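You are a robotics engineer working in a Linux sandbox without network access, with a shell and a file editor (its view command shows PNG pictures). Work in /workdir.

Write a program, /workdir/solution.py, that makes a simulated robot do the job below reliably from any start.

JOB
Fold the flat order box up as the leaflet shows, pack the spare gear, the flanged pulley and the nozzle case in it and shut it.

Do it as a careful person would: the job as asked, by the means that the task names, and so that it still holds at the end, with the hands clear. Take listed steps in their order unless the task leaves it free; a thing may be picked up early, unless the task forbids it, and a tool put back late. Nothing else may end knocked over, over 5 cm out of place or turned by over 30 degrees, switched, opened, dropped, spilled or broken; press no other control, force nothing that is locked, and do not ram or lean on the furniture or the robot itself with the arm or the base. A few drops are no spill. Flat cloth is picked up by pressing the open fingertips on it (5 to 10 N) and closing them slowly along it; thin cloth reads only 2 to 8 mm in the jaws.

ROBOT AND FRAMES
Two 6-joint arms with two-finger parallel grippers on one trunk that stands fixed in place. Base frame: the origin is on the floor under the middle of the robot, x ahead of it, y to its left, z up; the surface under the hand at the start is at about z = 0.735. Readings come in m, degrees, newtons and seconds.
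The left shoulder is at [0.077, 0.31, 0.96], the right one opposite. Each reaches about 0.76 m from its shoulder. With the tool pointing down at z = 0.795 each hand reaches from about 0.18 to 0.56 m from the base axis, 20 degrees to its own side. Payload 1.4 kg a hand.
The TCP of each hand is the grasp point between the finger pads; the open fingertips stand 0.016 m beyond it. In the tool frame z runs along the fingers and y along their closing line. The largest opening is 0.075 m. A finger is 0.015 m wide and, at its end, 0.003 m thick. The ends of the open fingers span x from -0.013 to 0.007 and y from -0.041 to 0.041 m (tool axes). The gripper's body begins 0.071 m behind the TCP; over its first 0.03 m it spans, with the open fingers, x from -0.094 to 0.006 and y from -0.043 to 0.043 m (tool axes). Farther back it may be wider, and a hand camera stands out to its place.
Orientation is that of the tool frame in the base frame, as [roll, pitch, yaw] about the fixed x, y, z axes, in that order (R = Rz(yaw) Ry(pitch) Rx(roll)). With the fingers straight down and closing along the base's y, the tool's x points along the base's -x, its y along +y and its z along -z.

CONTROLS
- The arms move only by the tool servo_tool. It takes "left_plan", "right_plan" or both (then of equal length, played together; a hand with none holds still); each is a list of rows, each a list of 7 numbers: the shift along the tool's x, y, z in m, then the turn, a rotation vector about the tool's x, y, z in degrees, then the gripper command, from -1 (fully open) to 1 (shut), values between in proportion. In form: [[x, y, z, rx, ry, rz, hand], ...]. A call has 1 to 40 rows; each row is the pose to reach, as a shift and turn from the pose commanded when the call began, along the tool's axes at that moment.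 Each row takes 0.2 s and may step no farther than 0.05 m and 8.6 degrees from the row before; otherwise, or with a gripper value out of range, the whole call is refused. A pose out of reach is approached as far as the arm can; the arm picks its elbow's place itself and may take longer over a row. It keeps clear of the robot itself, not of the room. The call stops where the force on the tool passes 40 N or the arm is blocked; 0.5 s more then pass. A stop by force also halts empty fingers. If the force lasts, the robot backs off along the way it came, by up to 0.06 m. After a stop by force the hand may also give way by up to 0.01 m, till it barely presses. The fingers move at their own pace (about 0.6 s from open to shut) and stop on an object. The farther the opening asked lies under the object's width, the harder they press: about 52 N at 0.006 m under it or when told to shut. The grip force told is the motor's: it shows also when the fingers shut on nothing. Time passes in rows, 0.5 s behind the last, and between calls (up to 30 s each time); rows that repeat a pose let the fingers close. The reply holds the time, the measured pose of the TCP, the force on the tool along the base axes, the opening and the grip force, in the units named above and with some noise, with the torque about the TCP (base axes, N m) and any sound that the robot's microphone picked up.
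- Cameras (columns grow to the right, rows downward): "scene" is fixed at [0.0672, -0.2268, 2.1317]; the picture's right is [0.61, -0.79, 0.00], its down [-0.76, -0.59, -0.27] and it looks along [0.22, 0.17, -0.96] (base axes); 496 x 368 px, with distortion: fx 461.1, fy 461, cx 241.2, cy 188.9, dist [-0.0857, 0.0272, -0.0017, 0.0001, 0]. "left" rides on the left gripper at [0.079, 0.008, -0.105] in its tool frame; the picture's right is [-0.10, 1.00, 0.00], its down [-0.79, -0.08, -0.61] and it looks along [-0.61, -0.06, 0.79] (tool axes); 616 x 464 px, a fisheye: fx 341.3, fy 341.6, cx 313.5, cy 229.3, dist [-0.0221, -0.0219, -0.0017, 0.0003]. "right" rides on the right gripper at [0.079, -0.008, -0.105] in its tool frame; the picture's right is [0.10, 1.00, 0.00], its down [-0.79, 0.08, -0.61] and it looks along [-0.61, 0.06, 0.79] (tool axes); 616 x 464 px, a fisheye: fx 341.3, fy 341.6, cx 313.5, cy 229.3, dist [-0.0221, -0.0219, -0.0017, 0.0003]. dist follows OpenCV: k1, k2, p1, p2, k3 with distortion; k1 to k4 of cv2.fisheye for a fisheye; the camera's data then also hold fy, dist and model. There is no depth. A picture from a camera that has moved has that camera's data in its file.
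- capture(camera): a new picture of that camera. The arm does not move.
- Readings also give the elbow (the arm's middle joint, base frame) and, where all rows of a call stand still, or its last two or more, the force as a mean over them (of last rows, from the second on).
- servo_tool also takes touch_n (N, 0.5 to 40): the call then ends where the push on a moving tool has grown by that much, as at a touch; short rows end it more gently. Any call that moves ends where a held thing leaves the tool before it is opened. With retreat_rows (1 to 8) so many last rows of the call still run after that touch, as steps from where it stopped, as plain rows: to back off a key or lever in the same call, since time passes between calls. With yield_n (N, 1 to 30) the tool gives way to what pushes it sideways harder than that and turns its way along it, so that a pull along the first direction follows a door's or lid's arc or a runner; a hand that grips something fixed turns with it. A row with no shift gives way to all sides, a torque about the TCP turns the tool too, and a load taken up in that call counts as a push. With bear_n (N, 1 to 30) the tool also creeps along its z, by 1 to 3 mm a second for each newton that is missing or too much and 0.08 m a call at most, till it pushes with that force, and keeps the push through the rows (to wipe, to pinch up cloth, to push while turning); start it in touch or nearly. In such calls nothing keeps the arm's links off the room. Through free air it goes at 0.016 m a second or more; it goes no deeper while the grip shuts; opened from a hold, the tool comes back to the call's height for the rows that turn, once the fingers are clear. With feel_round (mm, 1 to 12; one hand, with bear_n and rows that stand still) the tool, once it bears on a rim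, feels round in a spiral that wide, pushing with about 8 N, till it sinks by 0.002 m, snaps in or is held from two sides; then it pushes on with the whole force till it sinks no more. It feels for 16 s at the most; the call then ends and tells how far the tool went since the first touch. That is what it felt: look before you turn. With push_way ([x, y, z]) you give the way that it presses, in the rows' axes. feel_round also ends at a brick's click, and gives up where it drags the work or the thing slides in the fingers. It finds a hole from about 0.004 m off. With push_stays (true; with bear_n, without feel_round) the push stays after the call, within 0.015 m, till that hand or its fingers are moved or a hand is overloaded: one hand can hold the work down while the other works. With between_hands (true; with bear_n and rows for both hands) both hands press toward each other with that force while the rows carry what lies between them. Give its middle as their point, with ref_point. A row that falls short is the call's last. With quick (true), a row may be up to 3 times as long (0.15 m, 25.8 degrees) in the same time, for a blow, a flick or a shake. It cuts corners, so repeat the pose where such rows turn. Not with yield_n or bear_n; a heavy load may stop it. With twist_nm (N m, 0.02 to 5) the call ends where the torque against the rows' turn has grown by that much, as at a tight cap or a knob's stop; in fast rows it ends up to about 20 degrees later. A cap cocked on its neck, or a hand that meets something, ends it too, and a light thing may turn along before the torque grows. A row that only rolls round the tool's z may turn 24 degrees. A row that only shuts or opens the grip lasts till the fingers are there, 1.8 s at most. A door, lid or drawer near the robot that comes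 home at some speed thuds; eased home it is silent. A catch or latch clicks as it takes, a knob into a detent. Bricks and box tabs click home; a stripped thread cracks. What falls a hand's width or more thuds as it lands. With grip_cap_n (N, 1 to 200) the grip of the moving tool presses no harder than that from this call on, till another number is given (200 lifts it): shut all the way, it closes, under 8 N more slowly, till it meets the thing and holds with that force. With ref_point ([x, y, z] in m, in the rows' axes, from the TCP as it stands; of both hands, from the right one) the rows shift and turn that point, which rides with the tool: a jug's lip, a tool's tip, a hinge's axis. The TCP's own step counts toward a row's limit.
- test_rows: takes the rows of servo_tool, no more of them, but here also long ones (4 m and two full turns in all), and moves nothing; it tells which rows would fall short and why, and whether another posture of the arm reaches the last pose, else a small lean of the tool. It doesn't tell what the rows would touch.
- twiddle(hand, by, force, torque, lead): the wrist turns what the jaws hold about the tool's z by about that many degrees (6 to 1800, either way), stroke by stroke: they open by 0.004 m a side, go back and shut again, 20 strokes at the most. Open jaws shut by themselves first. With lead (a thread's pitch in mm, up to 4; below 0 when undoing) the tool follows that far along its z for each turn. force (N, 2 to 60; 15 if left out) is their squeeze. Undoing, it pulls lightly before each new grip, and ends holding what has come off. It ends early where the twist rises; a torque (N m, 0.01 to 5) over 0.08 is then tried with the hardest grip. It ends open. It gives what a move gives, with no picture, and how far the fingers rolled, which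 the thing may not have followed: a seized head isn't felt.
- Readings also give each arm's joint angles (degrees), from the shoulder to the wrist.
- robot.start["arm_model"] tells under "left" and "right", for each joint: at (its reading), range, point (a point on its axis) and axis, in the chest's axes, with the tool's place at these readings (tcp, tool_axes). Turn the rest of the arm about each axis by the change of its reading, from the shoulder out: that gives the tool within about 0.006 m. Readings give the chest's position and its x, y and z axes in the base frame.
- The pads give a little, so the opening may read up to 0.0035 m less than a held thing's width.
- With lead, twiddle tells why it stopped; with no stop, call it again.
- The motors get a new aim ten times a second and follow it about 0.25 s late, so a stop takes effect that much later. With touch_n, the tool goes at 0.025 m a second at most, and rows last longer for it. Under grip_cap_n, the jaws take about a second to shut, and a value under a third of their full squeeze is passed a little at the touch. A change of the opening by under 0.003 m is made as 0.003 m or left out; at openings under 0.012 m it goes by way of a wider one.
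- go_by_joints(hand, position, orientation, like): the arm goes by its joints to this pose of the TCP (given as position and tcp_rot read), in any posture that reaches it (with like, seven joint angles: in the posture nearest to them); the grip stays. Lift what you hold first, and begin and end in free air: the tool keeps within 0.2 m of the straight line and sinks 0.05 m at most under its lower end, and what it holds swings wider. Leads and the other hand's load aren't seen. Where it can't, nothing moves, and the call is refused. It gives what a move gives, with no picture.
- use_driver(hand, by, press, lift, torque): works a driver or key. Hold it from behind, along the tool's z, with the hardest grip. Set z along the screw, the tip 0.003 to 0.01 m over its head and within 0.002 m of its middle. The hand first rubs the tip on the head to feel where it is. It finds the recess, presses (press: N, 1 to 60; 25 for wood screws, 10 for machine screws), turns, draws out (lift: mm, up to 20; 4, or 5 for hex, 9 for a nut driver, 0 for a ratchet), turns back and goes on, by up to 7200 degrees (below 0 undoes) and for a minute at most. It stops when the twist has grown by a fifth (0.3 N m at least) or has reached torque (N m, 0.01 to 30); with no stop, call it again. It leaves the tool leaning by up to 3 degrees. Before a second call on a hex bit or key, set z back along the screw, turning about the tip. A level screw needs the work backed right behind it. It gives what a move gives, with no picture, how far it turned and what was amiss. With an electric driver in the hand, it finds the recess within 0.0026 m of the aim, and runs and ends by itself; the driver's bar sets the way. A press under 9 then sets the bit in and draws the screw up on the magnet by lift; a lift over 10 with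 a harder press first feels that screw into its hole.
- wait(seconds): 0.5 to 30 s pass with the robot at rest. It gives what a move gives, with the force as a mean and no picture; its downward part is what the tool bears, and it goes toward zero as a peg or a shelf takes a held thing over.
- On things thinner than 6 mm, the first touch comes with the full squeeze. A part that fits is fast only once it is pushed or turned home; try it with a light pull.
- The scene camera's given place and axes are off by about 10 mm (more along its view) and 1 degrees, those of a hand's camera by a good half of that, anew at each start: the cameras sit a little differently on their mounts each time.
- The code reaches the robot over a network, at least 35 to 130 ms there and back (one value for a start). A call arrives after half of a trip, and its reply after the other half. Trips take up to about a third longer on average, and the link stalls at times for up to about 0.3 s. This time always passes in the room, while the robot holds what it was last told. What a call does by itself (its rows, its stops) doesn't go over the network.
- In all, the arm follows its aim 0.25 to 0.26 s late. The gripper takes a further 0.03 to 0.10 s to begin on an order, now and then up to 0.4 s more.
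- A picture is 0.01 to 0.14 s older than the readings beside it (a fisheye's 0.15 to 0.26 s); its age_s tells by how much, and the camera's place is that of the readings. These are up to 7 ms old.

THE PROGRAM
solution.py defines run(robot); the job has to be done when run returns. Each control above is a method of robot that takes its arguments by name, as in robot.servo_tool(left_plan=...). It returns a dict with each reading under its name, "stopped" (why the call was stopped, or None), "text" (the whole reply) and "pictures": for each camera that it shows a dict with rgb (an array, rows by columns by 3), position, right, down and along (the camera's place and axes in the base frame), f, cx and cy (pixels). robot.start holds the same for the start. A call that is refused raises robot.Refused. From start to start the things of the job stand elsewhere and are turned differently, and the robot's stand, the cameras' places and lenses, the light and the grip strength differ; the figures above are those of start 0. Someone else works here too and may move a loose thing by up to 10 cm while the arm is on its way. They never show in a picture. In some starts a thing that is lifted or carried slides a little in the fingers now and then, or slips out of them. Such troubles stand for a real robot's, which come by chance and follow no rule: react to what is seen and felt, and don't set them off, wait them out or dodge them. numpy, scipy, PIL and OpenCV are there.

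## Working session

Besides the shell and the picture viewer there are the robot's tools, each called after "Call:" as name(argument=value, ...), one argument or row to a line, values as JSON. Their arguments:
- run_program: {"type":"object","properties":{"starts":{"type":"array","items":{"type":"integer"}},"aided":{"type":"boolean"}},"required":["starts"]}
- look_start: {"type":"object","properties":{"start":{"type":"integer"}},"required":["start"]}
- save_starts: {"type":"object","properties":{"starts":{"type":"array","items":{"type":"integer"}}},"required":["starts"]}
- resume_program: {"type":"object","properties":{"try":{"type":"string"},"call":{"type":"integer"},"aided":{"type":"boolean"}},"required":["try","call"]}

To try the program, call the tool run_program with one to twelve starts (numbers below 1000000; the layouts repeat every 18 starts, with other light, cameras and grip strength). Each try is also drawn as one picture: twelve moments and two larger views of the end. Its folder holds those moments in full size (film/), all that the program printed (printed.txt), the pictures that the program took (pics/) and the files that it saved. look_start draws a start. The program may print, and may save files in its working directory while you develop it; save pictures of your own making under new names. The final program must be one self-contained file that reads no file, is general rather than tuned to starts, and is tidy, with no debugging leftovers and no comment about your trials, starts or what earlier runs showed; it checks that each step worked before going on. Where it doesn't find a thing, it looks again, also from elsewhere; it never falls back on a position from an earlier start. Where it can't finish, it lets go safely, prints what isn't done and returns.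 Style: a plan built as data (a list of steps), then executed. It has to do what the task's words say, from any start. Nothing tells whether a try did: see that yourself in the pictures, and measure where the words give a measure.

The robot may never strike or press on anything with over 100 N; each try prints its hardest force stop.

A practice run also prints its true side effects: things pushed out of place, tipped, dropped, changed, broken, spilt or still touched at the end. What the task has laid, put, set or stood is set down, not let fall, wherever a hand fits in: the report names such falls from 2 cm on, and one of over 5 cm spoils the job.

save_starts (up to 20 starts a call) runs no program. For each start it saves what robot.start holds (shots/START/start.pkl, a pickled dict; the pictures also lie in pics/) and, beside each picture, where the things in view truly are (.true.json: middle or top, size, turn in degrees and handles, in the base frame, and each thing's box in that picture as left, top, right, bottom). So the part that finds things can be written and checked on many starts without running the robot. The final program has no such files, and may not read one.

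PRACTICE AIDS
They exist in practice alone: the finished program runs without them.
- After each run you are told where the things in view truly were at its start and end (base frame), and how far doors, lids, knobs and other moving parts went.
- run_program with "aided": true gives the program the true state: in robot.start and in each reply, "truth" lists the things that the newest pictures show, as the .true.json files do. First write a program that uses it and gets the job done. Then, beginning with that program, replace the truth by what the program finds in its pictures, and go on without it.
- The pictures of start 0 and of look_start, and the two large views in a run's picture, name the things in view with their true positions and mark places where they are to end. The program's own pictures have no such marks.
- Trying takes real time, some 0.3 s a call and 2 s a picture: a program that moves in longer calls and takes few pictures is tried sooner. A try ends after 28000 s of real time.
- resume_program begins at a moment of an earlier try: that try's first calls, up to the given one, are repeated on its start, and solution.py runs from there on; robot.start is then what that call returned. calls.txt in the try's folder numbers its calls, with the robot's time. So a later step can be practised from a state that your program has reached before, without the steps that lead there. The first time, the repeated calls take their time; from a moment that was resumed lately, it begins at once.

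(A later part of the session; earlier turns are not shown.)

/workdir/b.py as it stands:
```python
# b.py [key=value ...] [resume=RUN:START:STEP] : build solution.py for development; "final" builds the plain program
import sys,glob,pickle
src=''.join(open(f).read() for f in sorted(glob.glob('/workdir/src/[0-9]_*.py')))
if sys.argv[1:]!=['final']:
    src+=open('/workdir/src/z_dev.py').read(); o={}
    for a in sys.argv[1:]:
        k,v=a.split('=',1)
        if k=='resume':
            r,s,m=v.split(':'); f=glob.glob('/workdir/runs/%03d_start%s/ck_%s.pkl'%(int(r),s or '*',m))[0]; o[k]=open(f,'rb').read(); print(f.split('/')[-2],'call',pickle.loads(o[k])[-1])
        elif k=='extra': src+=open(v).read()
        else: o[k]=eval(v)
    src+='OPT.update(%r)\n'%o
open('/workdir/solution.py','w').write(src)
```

Call:
run_program(
  starts=[34,37,40,41,42,43],
  aided=true,
)

```text
start 34: the program ran to its end; ended at 1073 s after 482 calls; force stops 2, the hardest at 40 N; side effects: none; picture: runs/105_start34/film.png
truly, at the start (base frame, m): flat order box middle [0.483, -0.194, 0.736], turned 169.0 degrees; spare gear middle [0.419, 0.178, 0.754], turned -96.0 degrees; flat order box inside top [0.482, -0.196, 0.738], turned 169.0 degrees; flanged pulley middle [0.501, 0.168, 0.754], turned -96.0 degrees; nozzle case middle [0.584, 0.159, 0.754], turned -92.0 degrees; flat order box right side middle [0.369, -0.173, 0.736], turned to 0.0 degrees (shut 90.0, open 0.0); flat order box right front ear middle [0.388, -0.072, 0.736], turned to -0.0 degrees (shut 90.0, open 0.0); flat order box right back ear middle [0.351, -0.271, 0.736], turned to 0.0 degrees (shut 90.0, open 0.0); flat order box front wall middle [0.501, -0.095, 0.736], turned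 to -0.0 degrees (shut 90.0, open 0.0); flat order box wall top middle [0.506, -0.068, 0.736], turned to -0.0 degrees (shut 90.0, open 0.0); flat order box inner wall middle [0.511, -0.041, 0.736], turned to 0.0 degrees (shut 90.0, open 0.0); flat order box right lid wing middle [0.343, -0.37, 0.736], turned to 0.0 degrees (shut 90.0, open 0.0); flat order box back wall middle [0.464, -0.293, 0.736], turned to -0.0 degrees (shut 90.0, open 0.0); order board middle [0.496, 0.169, 0.74], turned -96.0 degrees; flat order box lid middle [0.447, -0.387, 0.736], turned to 0.0 degrees (shut 90.0, open 0.0)
truly, at the end (base frame, m): flat order box inside top [0.4, -0.1, 0.738], turned 176.0 degrees; order board middle [0.496, 0.169, 0.74], turned -96.0 degrees; flat order box wall top middle [0.405, -0.025, 0.785], turned to 89.4 degrees (shut 90.0, open 0.0); flat order box front wall middle [0.405, -0.021, 0.761], turned to 89.4 degrees (shut 90.0, open 0.0); flat order box right back ear middle [0.331, -0.167, 0.761], turned to 89.5 degrees (shut 90.0, open 0.0); flat order box inner wall middle [0.405, -0.028, 0.761], turned to 89.7 degrees (shut 90.0, open 0.0); flat order box lid flap middle [0.404, -0.033, 0.76], turned to 85.3 degrees (shut 90.0, open 0.0); flat order box back wall middle [0.395, -0.175, 0.761], turned to 87.5 degrees (shut 90.0, open 0.0); flat order box right lid wing middle [0.314, -0.097, 0.764], turned to 93.5 degrees (shut 90.0, open 0.0); flat order box lid middle [0.4, -0.105, 0.782], turned to 94.4 degrees (shut 90.0, open 0.0); flat order box right side middle [0.308, -0.092, 0.761], turned to 89.5 degrees (shut 90.0, open 0.0); flat order box left side middle [0.491, -0.104, 0.761], turned to 89.5 degrees (shut 90.0, open 0.0)
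truly, parts that move: flat order box right side turns from 90 (shut) to 0 (open) degrees: 0 at the start, 0 to 153.6 on the way, 89.5 at the end; flat order box right front ear turns from 90 (shut) to 0 (open) degrees: -0 at the start, -44.4 to 156.8 on the way, 89.6 at the end; flat order box right back ear turns from 90 (shut) to 0 (open) degrees: 0 at the start, -44.8 to 159.2 on the way, 89.5 at the end; flat order box front wall turns from 90 (shut) to 0 (open) degrees: -0 at the start, -4.5 to 91 on the way, 89.4 at the end; flat order box wall top turns from 90 (shut) to 0 (open) degrees: -0 at the start, -0.2 to 98.3 on the way, 89.4 at the end; flat order box inner wall turns from 90 (shut) to 0 (open) degrees: 0 at the start, -0.1 to 110.7 on the way, 89.7 at the end; flat order box right lid wing turns from 90 (shut) to 0 (open) degrees: 0 at the start, -0.2 to 172 on the way, 93.5 at the end; flat order box back wall turns from 90 (shut) to 0 (open) degrees: -0 at the start, -0.8 to 90.5 on the way, 87.5 at the end

start 37: the program ran to its end; ended at 1086 s after 488 calls; force stops 0; side effects: none; picture: runs/105_start37/film.png
truly, at the start (base frame, m): flat order box middle [0.484, -0.169, 0.736], turned 158.0 degrees; spare gear middle [0.429, 0.148, 0.754], turned -92.0 degrees; flat order box inside top [0.484, -0.171, 0.738], turned 158.0 degrees; flanged pulley middle [0.512, 0.145, 0.754], turned -92.0 degrees; nozzle case middle [0.595, 0.142, 0.754], turned -88.0 degrees; flat order box right back ear middle [0.34, -0.219, 0.736], turned to 0.0 degrees (shut 90.0, open 0.0); flat order box right side middle [0.377, -0.126, 0.736], turned to 0.0 degrees (shut 90.0, open 0.0); flat order box right lid wing middle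 [0.312, -0.315, 0.736], turned to 0.0 degrees (shut 90.0, open 0.0); flat order box right front ear middle [0.416, -0.031, 0.736], turned to -0.0 degrees (shut 90.0, open 0.0); flat order box back wall middle [0.447, -0.263, 0.736], turned to -0.0 degrees (shut 90.0, open 0.0); flat order box lid middle [0.411, -0.351, 0.736], turned to 0.0 degrees (shut 90.0, open 0.0); flat order box front wall middle [0.522, -0.076, 0.736], turned to -0.0 degrees (shut 90.0, open 0.0); flat order box wall top middle [0.532, -0.05, 0.736], turned to -0.0 degrees (shut 90.0, open 0.0); flat order box inner wall middle [0.542, -0.025, 0.736], turned to 0.0 degrees (shut 90.0, open 0.0); flat order box lid flap middle [0.377, -0.436, 0.736], turned to 0.0 degrees (shut 90.0, open 0.0); flat order box left back ear middle [0.554, -0.305, 0.736], turned to 0.0 degrees (shut 90.0, open 0.0)
truly, at the end (base frame, m): flat order box inside top [0.397, -0.092, 0.738], turned 174.0 degrees; order board middle [0.507, 0.145, 0.74], turned -92.0 degrees; flat order box wall top middle [0.405, -0.017, 0.785], turned to 89.7 degrees (shut 90.0, open 0.0); flat order box right back ear middle [0.325, -0.157, 0.761], turned to 89.4 degrees (shut 90.0, open 0.0); flat order box front wall middle [0.405, -0.014, 0.761], turned to 89.4 degrees (shut 90.0, open 0.0); flat order box back wall middle [0.389, -0.168, 0.761], turned to 87.4 degrees (shut 90.0, open 0.0); flat order box inner wall middle [0.404, -0.021, 0.761], turned to 89.5 degrees (shut 90.0, open 0.0); flat order box lid flap middle [0.404, -0.026, 0.762], turned to 86.1 degrees (shut 90.0, open 0.0); flat order box right side middle [0.306, -0.081, 0.761], turned to 89.5 degrees (shut 90.0, open 0.0); flat order box lid middle [0.396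, -0.098, 0.783], turned to 93.6 degrees (shut 90.0, open 0.0); flat order box right lid wing middle [0.31, -0.086, 0.765], turned to 89.3 degrees (shut 90.0, open 0.0); flat order box left lid wing middle [0.482, -0.104, 0.765], turned to 92.2 degrees (shut 90.0, open 0.0); flat order box left side middle [0.488, -0.1, 0.761], turned to 89.5 degrees (shut 90.0, open 0.0)
truly, parts that move: flat order box right back ear turns from 90 (shut) to 0 (open) degrees: 0 at the start, -32.5 to 158.8 on the way, 89.4 at the end; flat order box right side turns from 90 (shut) to 0 (open) degrees: 0 at the start, 0 to 150.3 on the way, 89.5 at the end; flat order box right lid wing turns from 90 (shut) to 0 (open) degrees: 0 at the start, 0 to 166.3 on the way, 89.3 at the end; flat order box right front ear turns from 90 (shut) to 0 (open) degrees: -0 at the start, -32.2 to 156.7 on the way, 89.6 at the end; flat order box back wall turns from 90 (shut) to 0 (open) degrees: -0 at the start, -0.4 to 90.5 on the way, 87.4 at the end; flat order box lid turns from 90 (shut) to 0 (open) degrees: 0 at the start, -0.4 to 93.9 on the way, 93.6 at the end; flat order box front wall turns from 90 (shut) to 0 (open) degrees: -0 at the start, -7.4 to 90.5 on the way, 89.4 at the end; flat order box wall top turns from 90 (shut) to 0 (open) degrees: -0 at the start, -0.2 to 98.3 on the way, 89.7 at the end

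start 40: the program ran to its end; ended at 961 s after 416 calls; force stops 0; side effects: none; picture: runs/105_start40/film.png
truly, at the start (base frame, m): flat order box middle [0.455, -0.156, 0.736], turned 155.0 degrees; spare gear middle [0.437, 0.139, 0.754], turned -94.0 degrees; flat order box inside top [0.454, -0.158, 0.738], turned 155.0 degrees; flanged pulley middle [0.52, 0.133, 0.754], turned -94.0 degrees; nozzle case middle [0.602, 0.127, 0.754], turned -90.0 degrees; order board middle [0.515, 0.134, 0.74], turned -94.0 degrees; flat order box right side middle [0.35, -0.107, 0.736], turned to 0.0 degrees (shut 90.0, open 0.0); flat order box right back ear middle [0.308, -0.198, 0.736], turned to 0.0 degrees (shut 90.0, open 0.0); flat order box right front ear middle [0.394, -0.015, 0.736], turned to -0.0 degrees (shut 90.0, open 0.0); flat order box right lid wing middle [0.274, -0.292, 0.736], turned to 0.0 degrees (shut 90.0, open 0.0); flat order box back wall middle [0.412, -0.248, 0.736], turned to -0.0 degrees (shut 90.0, open 0.0); flat order box inner wall middle [0.521, -0.016, 0.736], turned to 0.0 degrees (shut 90.0, open 0.0); flat order box lid middle [0.371, -0.334, 0.736], turned to 0.0 degrees (shut 90.0, open 0.0); flat order box front wall middle [0.498, -0.065, 0.736], turned to -0.0 degrees (shut 90.0, open 0.0); flat order box wall top middle [0.509, -0.041, 0.736], turned to -0.0 degrees (shut 90.0, open 0.0); flat order box left side middle [0.559, -0.206, 0.736], turned to 0.0 degrees (shut 90.0, open 0.0)
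truly, at the end (base frame, m): flat order box inside top [0.393, -0.11, 0.738], turned 173.0 degrees; order board middle [0.515, 0.134, 0.74], turned -94.0 degrees; flat order box wall top middle [0.402, -0.035, 0.785], turned to 89.0 degrees (shut 90.0, open 0.0); flat order box right back ear middle [0.32, -0.173, 0.761], turned to 89.4 degrees (shut 90.0, open 0.0); flat order box front wall middle [0.403, -0.032, 0.761], turned to 89.4 degrees (shut 90.0, open 0.0); flat order box back wall middle [0.384, -0.185, 0.761], turned to 87.4 degrees (shut 90.0, open 0.0); flat order box inner wall middle [0.402, -0.039, 0.761], turned to 90.2 degrees (shut 90.0, open 0.0); flat order box lid flap middle [0.401, -0.043, 0.762], turned to 86.0 degrees (shut 90.0, open 0.0); flat order box lid middle [0.392, -0.115, 0.783], turned to 93.7 degrees (shut 90.0, open 0.0); flat order box right lid wing middle [0.306, -0.102, 0.765], turned to 87.7 degrees (shut 90.0, open 0.0); flat order box right side middle [0.302, -0.097, 0.761], turned to 89.4 degrees (shut 90.0, open 0.0); flat order box left lid wing middle [0.479, -0.123, 0.765], turned to 89.9 degrees (shut 90.0, open 0.0); flat order box left side middle [0.484, -0.119, 0.761], turned to 89.6 degrees (shut 90.0, open 0.0)
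truly, parts that move: flat order box right side turns from 90 (shut) to 0 (open) degrees: 0 at the start, 0 to 154.7 on the way, 89.4 at the end; flat order box right back ear turns from 90 (shut) to 0 (open) degrees: 0 at the start, -48.4 to 159 on the way, 89.4 at the end; flat order box right front ear turns from 90 (shut) to 0 (open) degrees: -0 at the start, -48 to 157.2 on the way, 89.6 at the end; flat order box right lid wing turns from 90 (shut) to 0 (open) degrees: 0 at the start, 0 to 166.4 on the way, 87.7 at the end; flat order box back wall turns from 90 (shut) to 0 (open) degrees: -0 at the start, -0.5 to 90.5 on the way, 87.4 at the end; flat order box inner wall turns from 90 (shut) to 0 (open) degrees: 0 at the start, 0 to 110.9 on the way, 90.2 at the end; flat order box lid turns from 90 (shut) to 0 (open) degrees: 0 at the start, -0.4 to 93.7 on the way, 93.7 at the end; flat order box front wall turns from 90 (shut) to 0 (open) degrees: -0 at the start, -5.5 to 91 on the way, 89.4 at the end

start 41: the program ran to its end; ended at 1075 s after 460 calls; force stops 0; side effects: none; picture: runs/105_start41/film.png
truly, at the start (base frame, m): flat order box middle [0.478, -0.17, 0.736], turned -178.0 degrees; spare gear middle [0.393, 0.111, 0.754], turned -73.0 degrees; flat order box inside top [0.478, -0.172, 0.738], turned -178.0 degrees; flanged pulley middle [0.473, 0.135, 0.754], turned -73.0 degrees; nozzle case middle [0.552, 0.158, 0.754], turned -69.0 degrees; flat order box right side middle [0.362, -0.173, 0.736], turned to 0.0 degrees (shut 90.0, open 0.0); flat order box right back ear middle [0.365, -0.273, 0.736], turned to 0.0 degrees (shut 90.0, open 0.0); flat order box right front ear middle [0.359, -0.071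, 0.736], turned to -0.0 degrees (shut 90.0, open 0.0); flat order box back wall middle [0.48, -0.271, 0.736], turned to -0.0 degrees (shut 90.0, open 0.0); flat order box front wall middle [0.475, -0.069, 0.736], turned to -0.0 degrees (shut 90.0, open 0.0); flat order box wall top middle [0.474, -0.042, 0.736], turned to -0.0 degrees (shut 90.0, open 0.0); flat order box inner wall middle [0.473, -0.015, 0.736], turned to 0.0 degrees (shut 90.0, open 0.0); flat order box right lid wing middle [0.378, -0.372, 0.736], turned to 0.0 degrees (shut 90.0, open 0.0); flat order box lid middle [0.483, -0.366, 0.736], turned to 0.0 degrees (shut 90.0, open 0.0); flat order box left side middle [0.593, -0.167, 0.736], turned to 0.0 degrees (shut 90.0, open 0.0); flat order box left back ear middle [0.596, -0.267, 0.736], turned to 0.0 degrees (shut 90.0, open 0.0)
truly, at the end (base frame, m): flat order box inside top [0.408, -0.099, 0.738], turned 175.0 degrees; order board middle [0.468, 0.133, 0.74], turned -73.0 degrees; flat order box wall top middle [0.414, -0.024, 0.785], turned to 89.6 degrees (shut 90.0, open 0.0); flat order box right back ear middle [0.338, -0.165, 0.761], turned to 89.4 degrees (shut 90.0, open 0.0); flat order box front wall middle [0.415, -0.021, 0.761], turned to 89.4 degrees (shut 90.0, open 0.0); flat order box back wall middle [0.402, -0.175, 0.761], turned to 87.5 degrees (shut 90.0, open 0.0); flat order box inner wall middle [0.414, -0.028, 0.761], turned to 89.5 degrees (shut 90.0, open 0.0); flat order box right lid wing middle [0.323, -0.095, 0.763], turned to 93.9 degrees (shut 90.0, open 0.0); flat order box lid middle [0.408, -0.104, 0.782], turned to 94.8 degrees (shut 90.0, open 0.0); flat order box right side middle [0.317, -0.09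, 0.761], turned to 89.6 degrees (shut 90.0, open 0.0); flat order box left side middle [0.5, -0.105, 0.761], turned to 89.6 degrees (shut 90.0, open 0.0)
truly, parts that move: flat order box right side turns from 90 (shut) to 0 (open) degrees: 0 at the start, 0 to 150.1 on the way, 89.6 at the end; flat order box right back ear turns from 90 (shut) to 0 (open) degrees: 0 at the start, -32 to 159 on the way, 89.4 at the end; flat order box right front ear turns from 90 (shut) to 0 (open) degrees: -0 at the start, -31.7 to 156.9 on the way, 89.6 at the end; flat order box back wall turns from 90 (shut) to 0 (open) degrees: -0 at the start, -0.8 to 90.5 on the way, 87.5 at the end; flat order box front wall turns from 90 (shut) to 0 (open) degrees: -0 at the start, -7.9 to 90.6 on the way, 89.4 at the end; flat order box wall top turns from 90 (shut) to 0 (open) degrees: -0 at the start, -0.2 to 98.5 on the way, 89.6 at the end; flat order box inner wall turns from 90 (shut) to 0 (open) degrees: 0 at the start, -1.3 to 110.9 on the way, 89.5 at the end; flat order box right lid wing turns from 90 (shut) to 0 (open) degrees: 0 at the start, 0 to 172 on the way, 93.9 at the end

start 42: the program ran to its end; ended at 1195 s after 496 calls; force stops 1, the hardest at 40 N; side effects: none; picture: runs/105_start42/film.png
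truly, at the start (base frame, m): flat order box middle [0.477, -0.163, 0.736], turned 147.0 degrees; spare gear middle [0.418, 0.145, 0.754], turned -83.0 degrees; flat order box inside top [0.476, -0.164, 0.738], turned 147.0 degrees; flanged pulley middle [0.5, 0.155, 0.754], turned -83.0 degrees; nozzle case middle [0.583, 0.165, 0.754], turned -79.0 degrees; flat order box right side middle [0.379, -0.1, 0.736], turned to 0.0 degrees (shut 90.0, open 0.0); flat order box right back ear middle [0.326, -0.185, 0.736], turned to 0.0 degrees (shut 90.0, open 0.0); flat order box right front ear middle [0.435, -0.014, 0.736], turned to -0.0 degrees (shut 90.0, open 0.0); flat order box back wall middle [0.423, -0.248, 0.736], turned to -0.0 degrees (shut 90.0, open 0.0); flat order box right lid wing middle [0.281, -0.274, 0.736], turned to 0.0 degrees (shut 90.0, open 0.0); flat order box front wall middle [0.531, -0.078, 0.736], turned to -0.0 degrees (shut 90.0, open 0.0); flat order box wall top middle [0.546, -0.055, 0.736], turned to -0.0 degrees (shut 90.0, open 0.0); flat order box inner wall middle [0.56, -0.032, 0.736], turned to 0.0 degrees (shut 90.0, open 0.0); flat order box lid middle [0.371, -0.328, 0.736], turned to 0.0 degrees (shut 90.0, open 0.0); flat order box left side middle [0.574, -0.225, 0.736], turned to 0.0 degrees (shut 90.0, open 0.0); order board middle [0.495, 0.154, 0.74], turned -83.0 degrees
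truly, at the end (base frame, m): flat order box middle [0.395, -0.097, 0.736], turned 174.0 degrees; flat order box inside top [0.395, -0.098, 0.738], turned 174.0 degrees; order board middle [0.495, 0.154, 0.74], turned -83.0 degrees; flat order box wall top middle [0.404, -0.023, 0.785], turned to 90.4 degrees (shut 90.0, open 0.0); flat order box right back ear middle [0.323, -0.162, 0.761], turned to 89.4 degrees (shut 90.0, open 0.0); flat order box front wall middle [0.404, -0.02, 0.761], turned to 89.4 degrees (shut 90.0, open 0.0); flat order box back wall middle [0.386, -0.174, 0.761], turned to 87.5 degrees (shut 90.0, open 0.0); flat order box inner wall middle [0.403, -0.027, 0.761], turned to 88.8 degrees (shut 90.0, open 0.0); flat order box lid flap middle [0.403, -0.032, 0.76], turned to 85.3 degrees (shut 90.0, open 0.0); flat order box lid middle [0.394, -0.104, 0.782], turned to 94.3 degrees (shut 90.0, open 0.0); flat order box right lid wing middle [0.311, -0.092, 0.764], turned to 97.8 degrees (shut 90.0, open 0.0); flat order box right side middle [0.304, -0.086, 0.761], turned to 89.6 degrees (shut 90.0, open 0.0); flat order box left lid wing middle [0.48, -0.111, 0.764], turned to 93.9 degrees (shut 90.0, open 0.0)
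truly, parts that move: flat order box right side turns from 90 (shut) to 0 (open) degrees: 0 at the start, 0 to 154.7 on the way, 89.6 at the end; flat order box right back ear turns from 90 (shut) to 0 (open) degrees: 0 at the start, -48.5 to 158.7 on the way, 89.4 at the end; flat order box right front ear turns from 90 (shut) to 0 (open) degrees: -0 at the start, -48.1 to 157.7 on the way, 89.6 at the end; flat order box back wall turns from 90 (shut) to 0 (open) degrees: -0 at the start, -0.6 to 90.5 on the way, 87.5 at the end; flat order box right lid wing turns from 90 (shut) to 0 (open) degrees: 0 at the start, 0 to 172 on the way, 97.8 at the end; flat order box front wall turns from 90 (shut) to 0 (open) degrees: -0 at the start, -5.9 to 90.5 on the way, 89.4 at the end; flat order box wall top turns from 90 (shut) to 0 (open) degrees: -0 at the start, -0.2 to 98.4 on the way, 90.4 at the end; flat order box inner wall turns from 90 (shut) to 0 (open) degrees: 0 at the start, -0.3 to 111.8 on the way, 88.8 at the end

start 43: the program ran to its end; ended at 739 s after 323 calls; force stops 0; side effects: none; picture: runs/105_start43/film.png
truly, at the start (base frame, m): flat order box middle [0.505, -0.191, 0.736], turned 164.0 degrees; spare gear middle [0.437, 0.154, 0.754], turned -96.0 degrees; flat order box inside top [0.505, -0.193, 0.738], turned 164.0 degrees; flanged pulley middle [0.52, 0.145, 0.754], turned -96.0 degrees; nozzle case middle [0.602, 0.135, 0.754], turned -92.0 degrees; flat order box right side middle [0.394, -0.16, 0.736], turned to 0.0 degrees (shut 90.0, open 0.0); flat order box right back ear middle [0.367, -0.256, 0.736], turned to 0.0 degrees (shut 90.0, open 0.0); flat order box right front ear middle [0.423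, -0.061, 0.736], turned to -0.0 degrees (shut 90.0, open 0.0); flat order box back wall middle [0.478, -0.288, 0.736], turned to -0.0 degrees (shut 90.0, open 0.0); flat order box front wall middle [0.533, -0.095, 0.736], turned to -0.0 degrees (shut 90.0, open 0.0); flat order box right lid wing middle [0.349, -0.354, 0.736], turned to 0.0 degrees (shut 90.0, open 0.0); flat order box wall top middle [0.541, -0.068, 0.736], turned to -0.0 degrees (shut 90.0, open 0.0); flat order box inner wall middle [0.548, -0.042, 0.736], turned to 0.0 degrees (shut 90.0, open 0.0); flat order box lid middle [0.451, -0.38, 0.736], turned to 0.0 degrees (shut 90.0, open 0.0); flat order box left side middle [0.617, -0.223, 0.736], turned to 0.0 degrees (shut 90.0, open 0.0); flat order box left back ear middle [0.589, -0.32, 0.736], turned to 0.0 degrees (shut 90.0, open 0.0)
truly, at the end (base frame, m): flat order box middle [0.41, -0.167, 0.736], turned -166.0 degrees; spare gear middle [0.437, 0.154, 0.754], turned -96.0 degrees; flat order box inside top [0.411, -0.168, 0.738], turned -166.0 degrees; flanged pulley middle [0.52, 0.145, 0.754], turned -96.0 degrees; nozzle case middle [0.602, 0.135, 0.754], turned -92.0 degrees; flat order box right lid wing middle [0.358, -0.386, 0.737], turned to 0.0 degrees (shut 90.0, open 0.0); flat order box right back ear middle [0.367, -0.258, 0.76], turned to 81.1 degrees (shut 90.0, open 0.0); order board middle [0.515, 0.145, 0.74], turned -96.0 degrees; flat order box lid middle [0.459, -0.357, 0.737], turned to -0.1 degrees (shut 90.0, open 0.0); flat order box lid flap middle [0.482, -0.445, 0.737], turned to 0.0 degrees (shut 90.0, open 0.0); flat order box right side middle [0.322, -0.189, 0.761], turned to 90.1 degrees (shut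 90.0, open 0.0); flat order box back wall middle [0.435, -0.264, 0.737], turned to 0.1 degrees (shut 90.0, open 0.0); flat order box left back ear middle [0.492, -0.224, 0.76], turned to 83.3 degrees (shut 90.0, open 0.0); flat order box left lid wing middle [0.562, -0.333, 0.737], turned to 0.2 degrees (shut 90.0, open 0.0); flat order box right front ear middle [0.332, -0.111, 0.76], turned to 89.6 degrees (shut 90.0, open 0.0); flat order box wall top middle [0.392, -0.095, 0.785], turned to 81.7 degrees (shut 90.0, open 0.0)
truly, parts that move: flat order box right side turns from 90 (shut) to 0 (open) degrees: 0 at the start, 0 to 153.3 on the way, 90.1 at the end; flat order box right back ear turns from 90 (shut) to 0 (open) degrees: 0 at the start, -43.7 to 158.5 on the way, 81.1 at the end; flat order box right front ear turns from 90 (shut) to 0 (open) degrees: -0 at the start, -43.3 to 156.9 on the way, 89.6 at the end; flat order box back wall turns from 90 (shut) to 0 (open) degrees: -0 at the start, -0.6 to 2.2 on the way, 0.1 at the end; flat order box front wall turns from 90 (shut) to 0 (open) degrees: -0 at the start, -8.3 to 90.5 on the way, 89.5 at the end; flat order box right lid wing turns from 90 (shut) to 0 (open) degrees: 0 at the start, 0 to 0 on the way, 0 at the end; flat order box wall top turns from 90 (shut) to 0 (open) degrees: -0 at the start, -0.2 to 98.4 on the way, 81.7 at the end; flat order box inner wall turns from 90 (shut) to 0 (open) degrees: 0 at the start, -0.3 to 111.6 on the way, 97.4 at the end
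```

```bash
cd /workdir; python3 lg.py 105 | cut -c1-900; python3 lg.py 105 43 12:14 | cut -c1-200
```

```text
34: [] [1] <RECOVER ['a move was stopped: stopped in row 1 (right hand): the force> rs-2, rs-2, rs21, rs38, [2] rs37, <RECOVER ['a move was stopped: stopped in row 6 (right hand): the force> ls2, ls2, ls6, ls25, ls36, [3] rs82, !l145:rs+7 rs41, ls88 lfe-16 lbe-17, [4] rs83 rfe-10 rbe-16, rs90 rfe-22 rbe-23, [5] rfe81, [6] rbe82, [7] lbe80, lbe83, [8] lfe79, [9] t4, t7, t9, [10] t62, [11] f38 t46, [12] f88 t82 i97, [13] [14] b30 l31 fl2, [15] b43 l34, [16] l31 rw77, !r348:l+7 [17] l27 rw93, [18] b33 l31 lw85, [19] lw94, [20] b38 l30 fl55, [21] [22] [23] fl55, fl55, fl55, [24] fl54, b46 l35, [25] l67, l68 fl66, b88 l95 fl88, [26] <LEFT []>
37: [] [1] rs20, rs34, [2] rs35, ls3, ls18, ls33, [3] rs88, !l107:rs+11 rs47, ls88 lfe-14 lbe-15, [4] lfe-16, rs84 rfe-8 rbe-10, rs88 rfe-15 rbe-16, [5] rfe82, [6] rbe82, [7] lbe79, lbe83, [8] lfe79, [9] t5, t9, [10] t61, [11] f42 t44, [12] f89 t82 i94, [13] [14] b28 l35 fl2, [15] b37 l46, !r289:b-7l+9 [16] l41, l32 rw76, [17] !r300:fl+7 l28 rw91, [18] b33 lw79, [19] lw92, [20] b29 l38 fl54, [21] [22] !l357:l+7 lw98, [23] fl53, fl53, ?l378.77 fl53, [24] fl53, rw89, b46 l40 rw88, [25] l69, l69 fl67, b73 l47 fl69, l44, !r434:b+22 ?r434.67 <RECOVER ['the box does not look as expected']> b63 l48 fl36, !r445:b+12l+9fl-31 ?r445.71 b53 l37 fl69, l42 fl65, l62, l64 fl75, b85 l90 fl87, [26] fl79, !l481:fl-12 l94, <LEFT []>
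40: [] [1] rs20, rs37, [2] rs38, ls18, ls34, [3] rs87, !l92:rs+9 rs44, ls89 lfe-22 lbe-22, [4] rs83 rfe-11 rbe-11, rs90 rfe-26 rbe-27, [5] rfe82, [6] rbe82, [7] lbe80, lbe83, [8] lfe80, [9] t4, t8, [10] t61, [11] f41 t45, [12] f90 t85 i76, !l239:i-22 [13] [14] b29 l37 fl2, [15] b40 l39, [16] l34 rw73, !r282:l+9 [17] rw90, [18] b29 lw80, [19] l31 lw92, [20] b30 l39 fl53, [21] rw88, [22] lw96, [23] fl53, fl53, fl53, [24] l34 fl53, b44 l42 rw81, !r381:fl-7 [25] l66, l68 fl69, b88 l93 fl88, [26] <LEFT []>
41: [] [1] rs12, rs28, rs39, [2] rs38, ls4, ls17, ls28, ls43, [3] rs84, rs44, ls87 lfe-12 lbe-12, [4] lfe-9, rs83 rfe-9 rbe-10, rs87 rfe-14 rbe-15, [5] rfe82, [6] rbe82, [7] lbe79, lbe83, [8] lfe80, [9] t0, t6, t8, [10] t59, [11] f40 t45, [12] f89 t83 i97, [13] [14] b32 l35 fl2, [15] b42 l38, [16] l32 rw75, [17] b36 rw95, [18] b32 lw79, [19] lw87, lw95, [20] b33 l36 fl55, [21] [22] [23] [24] fl53, b46 l38, [25] l68, l69 fl69, b88 l94 fl88, [26] <LEFT []>
42: [] [1] rs18, rs34, [2] rs33, <RECOVER ['a move was stopped: stopped in row 1 (right hand): the force> ls1, ls2, ls6, ls24, ls35, [3] rs81, !l165:rs+9 rs40, ls89 lfe-15 lbe-18, [4] lfe-16, rs83 rfe-11 rbe-12, rs92 rfe-26 rbe-27, [5] rfe82, [6] rbe83, [7] lbe81, lbe84, [8] lfe80, [9] t6, t10, [10] t63, [11] f42 t44, [12] f89 t82 i95, [13] [14] b36 l29 fl1, [15] b42 l31, [16] rw76, [17] l24 rw74, rw99, [18] lw82, [19] lw94, [20] b34 l33 fl50, [21] [22] !l418:l+8 [23] fl49, fl49, fl49, [24] fl50, fl49, b44 l32, [25] b90 l56, l59 fl72, b87 l86 fl86, [26] fl86, l89, <LEFT []>
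43: [] [1] rs18, rs33, [2] rs35, ls4, ls19, ls31, [3] rs86, rs45, ls89 lfe-25 lbe-14, !r125:lfe-11 [4] !r127:lfe-12 rs83 rfe-9 rbe-11, !r135:lfe-10 !r137:lfe-7 rs90 rfe-15 rbe-23, !r145:rfe+7 [5] !l148:rfe+7 ?l148.76 rfe82, [6] rbe82, [7] lbe80, lbe84, [8] lfe79, [9] t5, t7, t8, [10] t62, [11] f41 t45, [12] f90 t82 i95, [13] <RECOVER ['the left hand cannot reach [0.391, -0.094, 0.812]']> <RECOVER ['the left hand cannot reach [0.39, -0.094, 0.812]']> <RECOVER ['the left hand cannot reach [0.391, -0.094, 0.812]']> <RECOVER ['the left hand cannot reach [0.391, -0.094, 0.812]']> <RECOVER ['the left hand cannot reach [0.391, -0.094, 0.812]']> <RECOVER ['the left hand cannot reach [0.391, -0.095, 0.813]']> <LEFT ['press the tabs home']>
12 roll the front wall over the ears (call 241, 564s)
l243 n123 .90 | E -2,2,0 ls+3
!! stopped in row 3 (left hand): the held thing left the tool; the commanded pose is now the measured one
!! heard: click, click
l260 n93 .86 f~90 t~82(5) i~95(5) rfe~89(6) lfe~89(6) | f=90 t=82 i=97 rs=90 rfe=90 ls=90 lfe=90 | E -1,3,1
13 press the tabs home (call 260, 593s)
# left 2 180,20,90
RECOVER ['the left hand cannot reach [0.391, -0.094, 0.812]']
r271 n182 .88 t~83(4) i~97(4) rfe~89(6) lfe~94 | E -2,4,1 lfe+5
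r271 n184 .88 t~83(4) i~96(4) rfe~89(6) lfe~98 | E -2,3,1 lfe+8
RECOVER ['the left hand cannot reach [0.39, -0.094, 0.812]']
r280 n188 .93 t~78(4) i~102(4) rfe~98 lfe~97 | E 0,3,1 f+3 t-4 i+5 rfe+9 lfe+7
r280 n184 .93 t~81(4) i~99(4) rfe~89(6) lfe~97 | E -1,3,1 f+3 lfe+7
# left 2 180,20,90
RECOVER ['the left hand cannot reach [0.391, -0.094, 0.812]']
r289 n183 .93 t~79(4) i~101(4) rfe~89(6) lfe~99 | E 0,3,1 f+4 i+3 lfe+9
r289 n184 .92 t~79(4) i~101(4) rfe~89(6) lfe~99 | E -1,3,1 f+4 i+3 lfe+9
# left 2 180,20,90
RECOVER ['the left hand cannot reach [0.391, -0.094, 0.812]']
r298 n181 .93 t~77(4) i~103(4) rfe~90(3) lfe~96 | E -2,3,1 f+4 t-5 i+5 lfe+7
r298 n182 .93 t~77(4) i~103(4) rfe~89(3) lfe~97 | E -1,3,0 f+4 t-5 i+6 lfe+7
# left 2 180,20,90
RECOVER ['the left hand cannot reach [0.391, -0.094, 0.812]']
r307 n183 .95 t~73(6) i~107(6) lfe~98 | E -1,2,0 f+4 t-9 i+9 lfe+8
r307 n183 .95 t~71(6) i~108(5) lfe~98 | E -1,2,0 f+5 t-11 i+11 lfe+8
# left 1 180,20,90
RECOVER ['the left hand cannot reach [0.391, -0.095, 0.813]']
r316 n180 .94 t~69(6) i~110(6) lfe~95 | E -2,3,0 f+5 t-13 i+13 lfe+6
r316 n183 .93 t~69(6) i~110(6) lfe~99 | E -2,3,0 f+5 t-13 i+13 lfe+10
# left 2 180,20,90
LEFT ['press the tabs home']
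```

```bash
cd /workdir && python3 lg.py 105 37 24:27 | cut -c1-200; python3 b.py verbose=1 resume=105:37:25 stop=26
```

```text
24 stand the back wall up again (call 385, 890s)
l387 n164 .87 fl~53 lfe~89(8) | E -3,-2,0 i+6 l+4 rfe-10
r390 n60 .93 rw~89(6) lfe~89(8) | @399,-94,175 i=90 l=36 | E -3,-4,0 i+5 l+4 rfe-10 lw+3
r396 n113 .89 b~46 l~40 rw~88 lfe~89(8) | b=45 l=40 fl=58 rbe=86 lbe=86 | E -3,-3,0 i+5 fl-5 rfe-9
25 shut the lid (call 396, 920s)
l399 n55 .87 lfe~89(8) | @399,-92,175 | E -3,-3,0 i+6 fl-5 rfe-11
r402 n81 .95 lfe~89(8) | E -3,-2,0 i+5 l+5 fl-5 rfe-10 lw+3
l407 n94 .81 l~69 lfe~89(8) | b=87 l=70 rbe=89 lbe=89 | E -4,-2,0 i+6 l+3 fl-3 rfe-11 lw+3
l417 n115 .88 l~69 fl~67 lfe~89(8) | b=85 l=73 fl=67 | E -3,-2,0 i+7 rfe-11
l429 n165 .94 b~73 l~47 fl~69 lfe~89(8) | @397,-95,175 b=68 l=52 lw=92 | E -4,-2,0 i+7
l431 n53 .88 lfe~89(8) | E -4,-3,0 i+6 rfe-12
r434 n69 .67 l~44 lfe~89(9) | b=50 l=42 | E -5,-4,0 i+6 b+22 l+5 rfe-12
RECOVER ['the box does not look as expected']
r445 n70 .71 b~63(3) l~48(3) fl~36(3) lfe~89(9) | rbe=86 lbe=86 | E -32,90,3 i+6 b+12 l+9 fl-31 rs+3 rfe-12
r445 n116 .97 b~53 l~37(3) fl~69(3) lfe~95 | E -5,-4,0 i+4 rs+4 rfe-11
l448 n57 .83 | E -5,-4,0 i+4 rs+4 rfe-10 lfe+5 lbe+4
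r451 n82 .94 l~42 fl~65 | E -5,-3,0 i+4 l+3 rs+4 rfe-10 lfe+5
l456 n102 .86 l~62 | b=85 l=66 rbe=89 lbe=89 | E -4,0,0 i+4 rfe-10
l466 n150 .84 l~64 fl~75 | @397,-91,174 l=68 fl=73 | E -3,-2,0 i+4 rfe-11
l478 n84 .92 b~85 l~90 fl~87(5) | b=87 l=88 fl=90 | E -3,-1,0 i+5 b-5 l+5 fl-3
26 press the lid home (call 478, 1067s)
l481 n106 .88 fl~79(5) | E -4,-1,0 i+4 b-4 l+5 fl-12 rfe-12 lfe+5
l487 n78 .96 l~94 | l=94 fl=86 | E -4,-2,0 i+4 rs+3 rfe-12 lfe+5
LEFT []

105_start37 call 396
```

Call:
resume_program(
  try="105_start37",
  call=396,
  aided=true,
)

```text
start 37: the program ran to its end; ended at 978 s after 37 calls; force stops 0; side effects: none; picture: runs/106_start37/film.png
truly, at the start (base frame, m): flat order box middle [0.484, -0.169, 0.736], turned 158.0 degrees; spare gear middle [0.429, 0.148, 0.754], turned -92.0 degrees; flat order box inside top [0.484, -0.171, 0.738], turned 158.0 degrees; flanged pulley middle [0.512, 0.145, 0.754], turned -92.0 degrees; nozzle case middle [0.595, 0.142, 0.754], turned -88.0 degrees; flat order box right back ear middle [0.34, -0.219, 0.736], turned to 0.0 degrees (shut 90.0, open 0.0); flat order box right side middle [0.377, -0.126, 0.736], turned to 0.0 degrees (shut 90.0, open 0.0); flat order box right lid wing middle [0.312, -0.315, 0.736], turned to 0.0 degrees (shut 90.0, open 0.0); flat order box right front ear middle [0.416, -0.031, 0.736], turned to -0.0 degrees (shut 90.0, open 0.0); flat order box back wall middle [0.447, -0.263, 0.736], turned to -0.0 degrees (shut 90.0, open 0.0); flat order box lid middle [0.411, -0.351, 0.736], turned to 0.0 degrees (shut 90.0, open 0.0); flat order box front wall middle [0.522, -0.076, 0.736], turned to -0.0 degrees (shut 90.0, open 0.0); flat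 order box wall top middle [0.532, -0.05, 0.736], turned to -0.0 degrees (shut 90.0, open 0.0); flat order box inner wall middle [0.542, -0.025, 0.736], turned to 0.0 degrees (shut 90.0, open 0.0); flat order box lid flap middle [0.377, -0.436, 0.736], turned to 0.0 degrees (shut 90.0, open 0.0); flat order box left back ear middle [0.554, -0.305, 0.736], turned to 0.0 degrees (shut 90.0, open 0.0)
truly, at the end (base frame, m): flat order box middle [0.397, -0.1, 0.736], turned 175.0 degrees; flat order box inside top [0.397, -0.101, 0.738], turned 175.0 degrees; flat order box back wall middle [0.391, -0.177, 0.761], turned to 87.6 degrees (shut 90.0, open 0.0); flat order box right back ear middle [0.326, -0.167, 0.761], turned to 89.4 degrees (shut 90.0, open 0.0); flat order box lid middle [0.397, -0.107, 0.781], turned to 94.9 degrees (shut 90.0, open 0.0); flat order box right lid wing middle [0.31, -0.097, 0.763], turned to 89.4 degrees (shut 90.0, open 0.0); flat order box right side middle [0.306, -0.092, 0.761], turned to 89.6 degrees (shut 90.0, open 0.0); flat order box left side middle [0.489, -0.108, 0.761], turned to 89.6 degrees (shut 90.0, open 0.0); flat order box wall top middle [0.404, -0.027, 0.785], turned to 89.8 degrees (shut 90.0, open 0.0); flat order box lid flap middle [0.403, -0.035, 0.759], turned to 84.8 degrees (shut 90.0, open 0.0); flat order box inner wall middle [0.404, -0.03, 0.761], turned to 89.4 degrees (shut 90.0, open 0.0); flat order box front wall middle [0.404, -0.023, 0.761], turned to 89.4 degrees (shut 90.0, open 0.0); flat order box right front ear middle [0.342, -0.021, 0.761], turned to 89.6 degrees (shut 90.0, open 0.0); order board middle [0.507, 0.145, 0.74], turned -92.0 degrees; leaflet middle [0.775, -0.186, 0.868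], turned -100.0 degrees
truly, parts that move: flat order box right back ear turns from 90 (shut) to 0 (open) degrees: 0 at the start, -32.5 to 158.8 on the way, 89.4 at the end; flat order box right side turns from 90 (shut) to 0 (open) degrees: 0 at the start, 0 to 150.3 on the way, 89.6 at the end; flat order box right lid wing turns from 90 (shut) to 0 (open) degrees: 0 at the start, 0 to 166.3 on the way, 89.4 at the end; flat order box right front ear turns from 90 (shut) to 0 (open) degrees: -0 at the start, -32.2 to 156.7 on the way, 89.6 at the end; flat order box back wall turns from 90 (shut) to 0 (open) degrees: -0 at the start, -0.4 to 90.5 on the way, 87.6 at the end; flat order box lid turns from 90 (shut) to 0 (open) degrees: 0 at the start, -0.4 to 94.9 on the way, 94.9 at the end; flat order box front wall turns from 90 (shut) to 0 (open) degrees: -0 at the start, -7.4 to 90.5 on the way, 89.4 at the end; flat order box wall top turns from 90 (shut) to 0 (open) degrees: -0 at the start, -0.2 to 98.3 on the way, 89.8 at the end
```

```bash
cd /workdir && cat runs/106_start37/log.txt | cut -c1-160 | tail -52; sed -n 418,432p runs/105_start37/calls.txt | cut -c1-200; ls runs/105_start37/pics | tail -12
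```

```text
25 shut the lid (call 399, 921s) 
     l 34,-75,72 e -2,-1,2 F 0,-1,2 R 3,-4,-2 w36 
     l 1,-104,44 e -1,-1,1 F 1,-1,1 R 1,-1,1 w40 
  l402 n54 .87 lfe~89(8) |  | E -3,-4,0 i+6 fl-5 rfe-9
     l 2,-81,31 e -2,0,1 F 0,1,-1 R -2,2,1 w40 
     r 0,217,103 e 0,-4,1 F -1,1,3 R 0,0,2 w70 
  r405 n81 .97 lfe~89(8) |  | E -3,-4,0 i+5 l+5 fl-5 rfe-9
     r -1,158,59 e 1,-5,3 F 0,-1,2 R 0,-1,2 w70 
     r 1,154,58 e -1,-1,5 F 0,-1,2 R 2,-1,-1 w70 
     r 1,62,47 e -1,-4,8 F 0,-3,-1 R 2,-1,2 w70 b=85 l=70 rbe=89 lbe=89 
     l 2,-139,75 e -2,-1,5 F 1,-2,2 R -1,-1,-2 w40 
  l410 n96 .83 l~66 lfe~89(8) |  | E -3,-2,-1 i+6 fl-4 rfe-9
     l 1,-100,77 e -1,0,1 F 0,0,0 R -4,1,0 w40 
     l -2,-101,77 e 2,0,1 F 0,1,-1 R -1,0,2 w40 
     l -2,-82,74 e 2,-4,-2 F 0,1,0 R -5,4,2 w40 b=87 fl=70 
     r 0,59,46 e 0,-1,9 F 0,-3,0 R 2,-1,1 w70 
     l -2,-65,65 e 2,-7,-5 F 0,1,0 R -1,4,2 w40 @398,-97,175 b=85 l=75 fl=88 
     r 1,56,46 e -1,2,10 F 0,-2,1 R 2,-1,0 w70 
     l 1,-53,56 e -1,-2,1 F 0,3,-1 R -4,5,2 w40 fl=113 
     r 2,56,46 e -2,2,10 F 0,-3,1 R 2,-4,1 w70 
     l 2,-44,57 e -2,2,1 F -1,7,-3 R -3,9,1 w40 fl=126 
     r 2,56,46 e -2,2,9 F 0,-5,1 R 1,-4,3 w70 
     l 2,-60,54 e -2,-2,3 F 1,-1,2 R 0,-1,0 w40 fl=102 
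     r 2,56,47 e -2,1,8 F 0,0,1 R 2,0,1 w70 
     l 1,-83,68 e -1,-2,3 F 1,-3,2 R 3,-2,-1 w40 l=73 fl=66 
     r 1,57,48 e -1,1,7 F 0,0,1 R 2,0,1 w70 
     l 3,-98,83 e -3,-1,5 F 1,-3,3 R 0,-1,-2 w40 
  l420 n116 .89 l~69 fl~67 lfe~89(8) |  | E -3,-2,0 i+7 rfe-9
     l 1,-84,78 e -1,-1,2 F 0,0,-1 R -3,1,1 w40 
     l -1,-83,80 e 1,-2,0 F 0,-1,-1 R -2,2,-1 w40 
     l -2,-66,77 e 2,-3,-2 F 0,2,-1 R -2,4,3 w40 fl=81 
     r 0,55,48 e 0,2,7 F 0,0,2 R 2,-1,1 w70 
     l -3,-58,77 e 3,-2,-5 F 0,4,-2 R -3,6,1 w40 fl=100 
     r 1,55,48 e -1,2,7 F 0,-2,3 R 3,-1,1 w70 
     l -3,-59,77 e 3,-2,-5 F 0,4,-2 R -2,5,1 w40 @398,-99,175 l=79 fl=91 lw=92 
     r 1,55,43 e -1,-1,5 F 0,-4,-3 R -1,-4,3 w70 
     l -2,-61,62 e 2,-4,-4 F 0,2,0 R 2,2,2 w40 l=85 
     r 2,54,38 e -2,-1,5 F 0,-4,-3 R -2,-2,4 w70 
     l -1,-57,63 e 1,-9,-6 F 1,0,0 R 0,0,1 w40 b=88 l=93 fl=87 
     r 1,53,30 e -1,0,11 F 0,-2,-1 R 1,-1,4 w70 
     l 2,-88,60 e -2,-2,2 F 0,-2,1 R 2,-1,-2 w40 
     r 0,54,30 e 0,-2,11 F 0,0,-2 R -2,0,4 w70 
     r 1,54,29 e -1,-2,9 F 0,0,-3 R -2,0,4 w70 l=95 fl=85 
     l 2,-130,96 e -2,0,4 F 1,-2,3 R 1,0,-2 w40 
     r 2,95,87 e -2,-2,8 F 0,3,7 R -1,0,-2 w70 
     l 50,-113,228 e -2,0,4 F 1,-2,3 R 0,0,-1 w40 
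  l432 n89 .89 b~80 l~102 fl~88(6) lfe~78(8) |  | E -3,4,0 i+6 b-10 l+10 fl+3
26 press the lid home (call 432, 975s) 
TROUBLE stop 
418 962.2 s servo_tool
419 963.0 s servo_tool
420 964.3 s servo_tool
421 965.3 s servo_tool
422 966.4 s servo_tool
423 967.6 s servo_tool
424 968.8 s servo_tool
425 970.1 s servo_tool
426 971.3 s servo_tool
427 973.1 s servo_tool
428 975.3 s servo_tool
429 975.3 s capture
430 981.6 s servo_tool
431 981.6 s capture
432 984.1 s servo_tool
506_right.json
506_right.png
511_left.json
511_left.png
521_left.json
521_left.png
534_left.json
534_left.png
537_left.json
537_left.png
543_left.json
543_left.png
```

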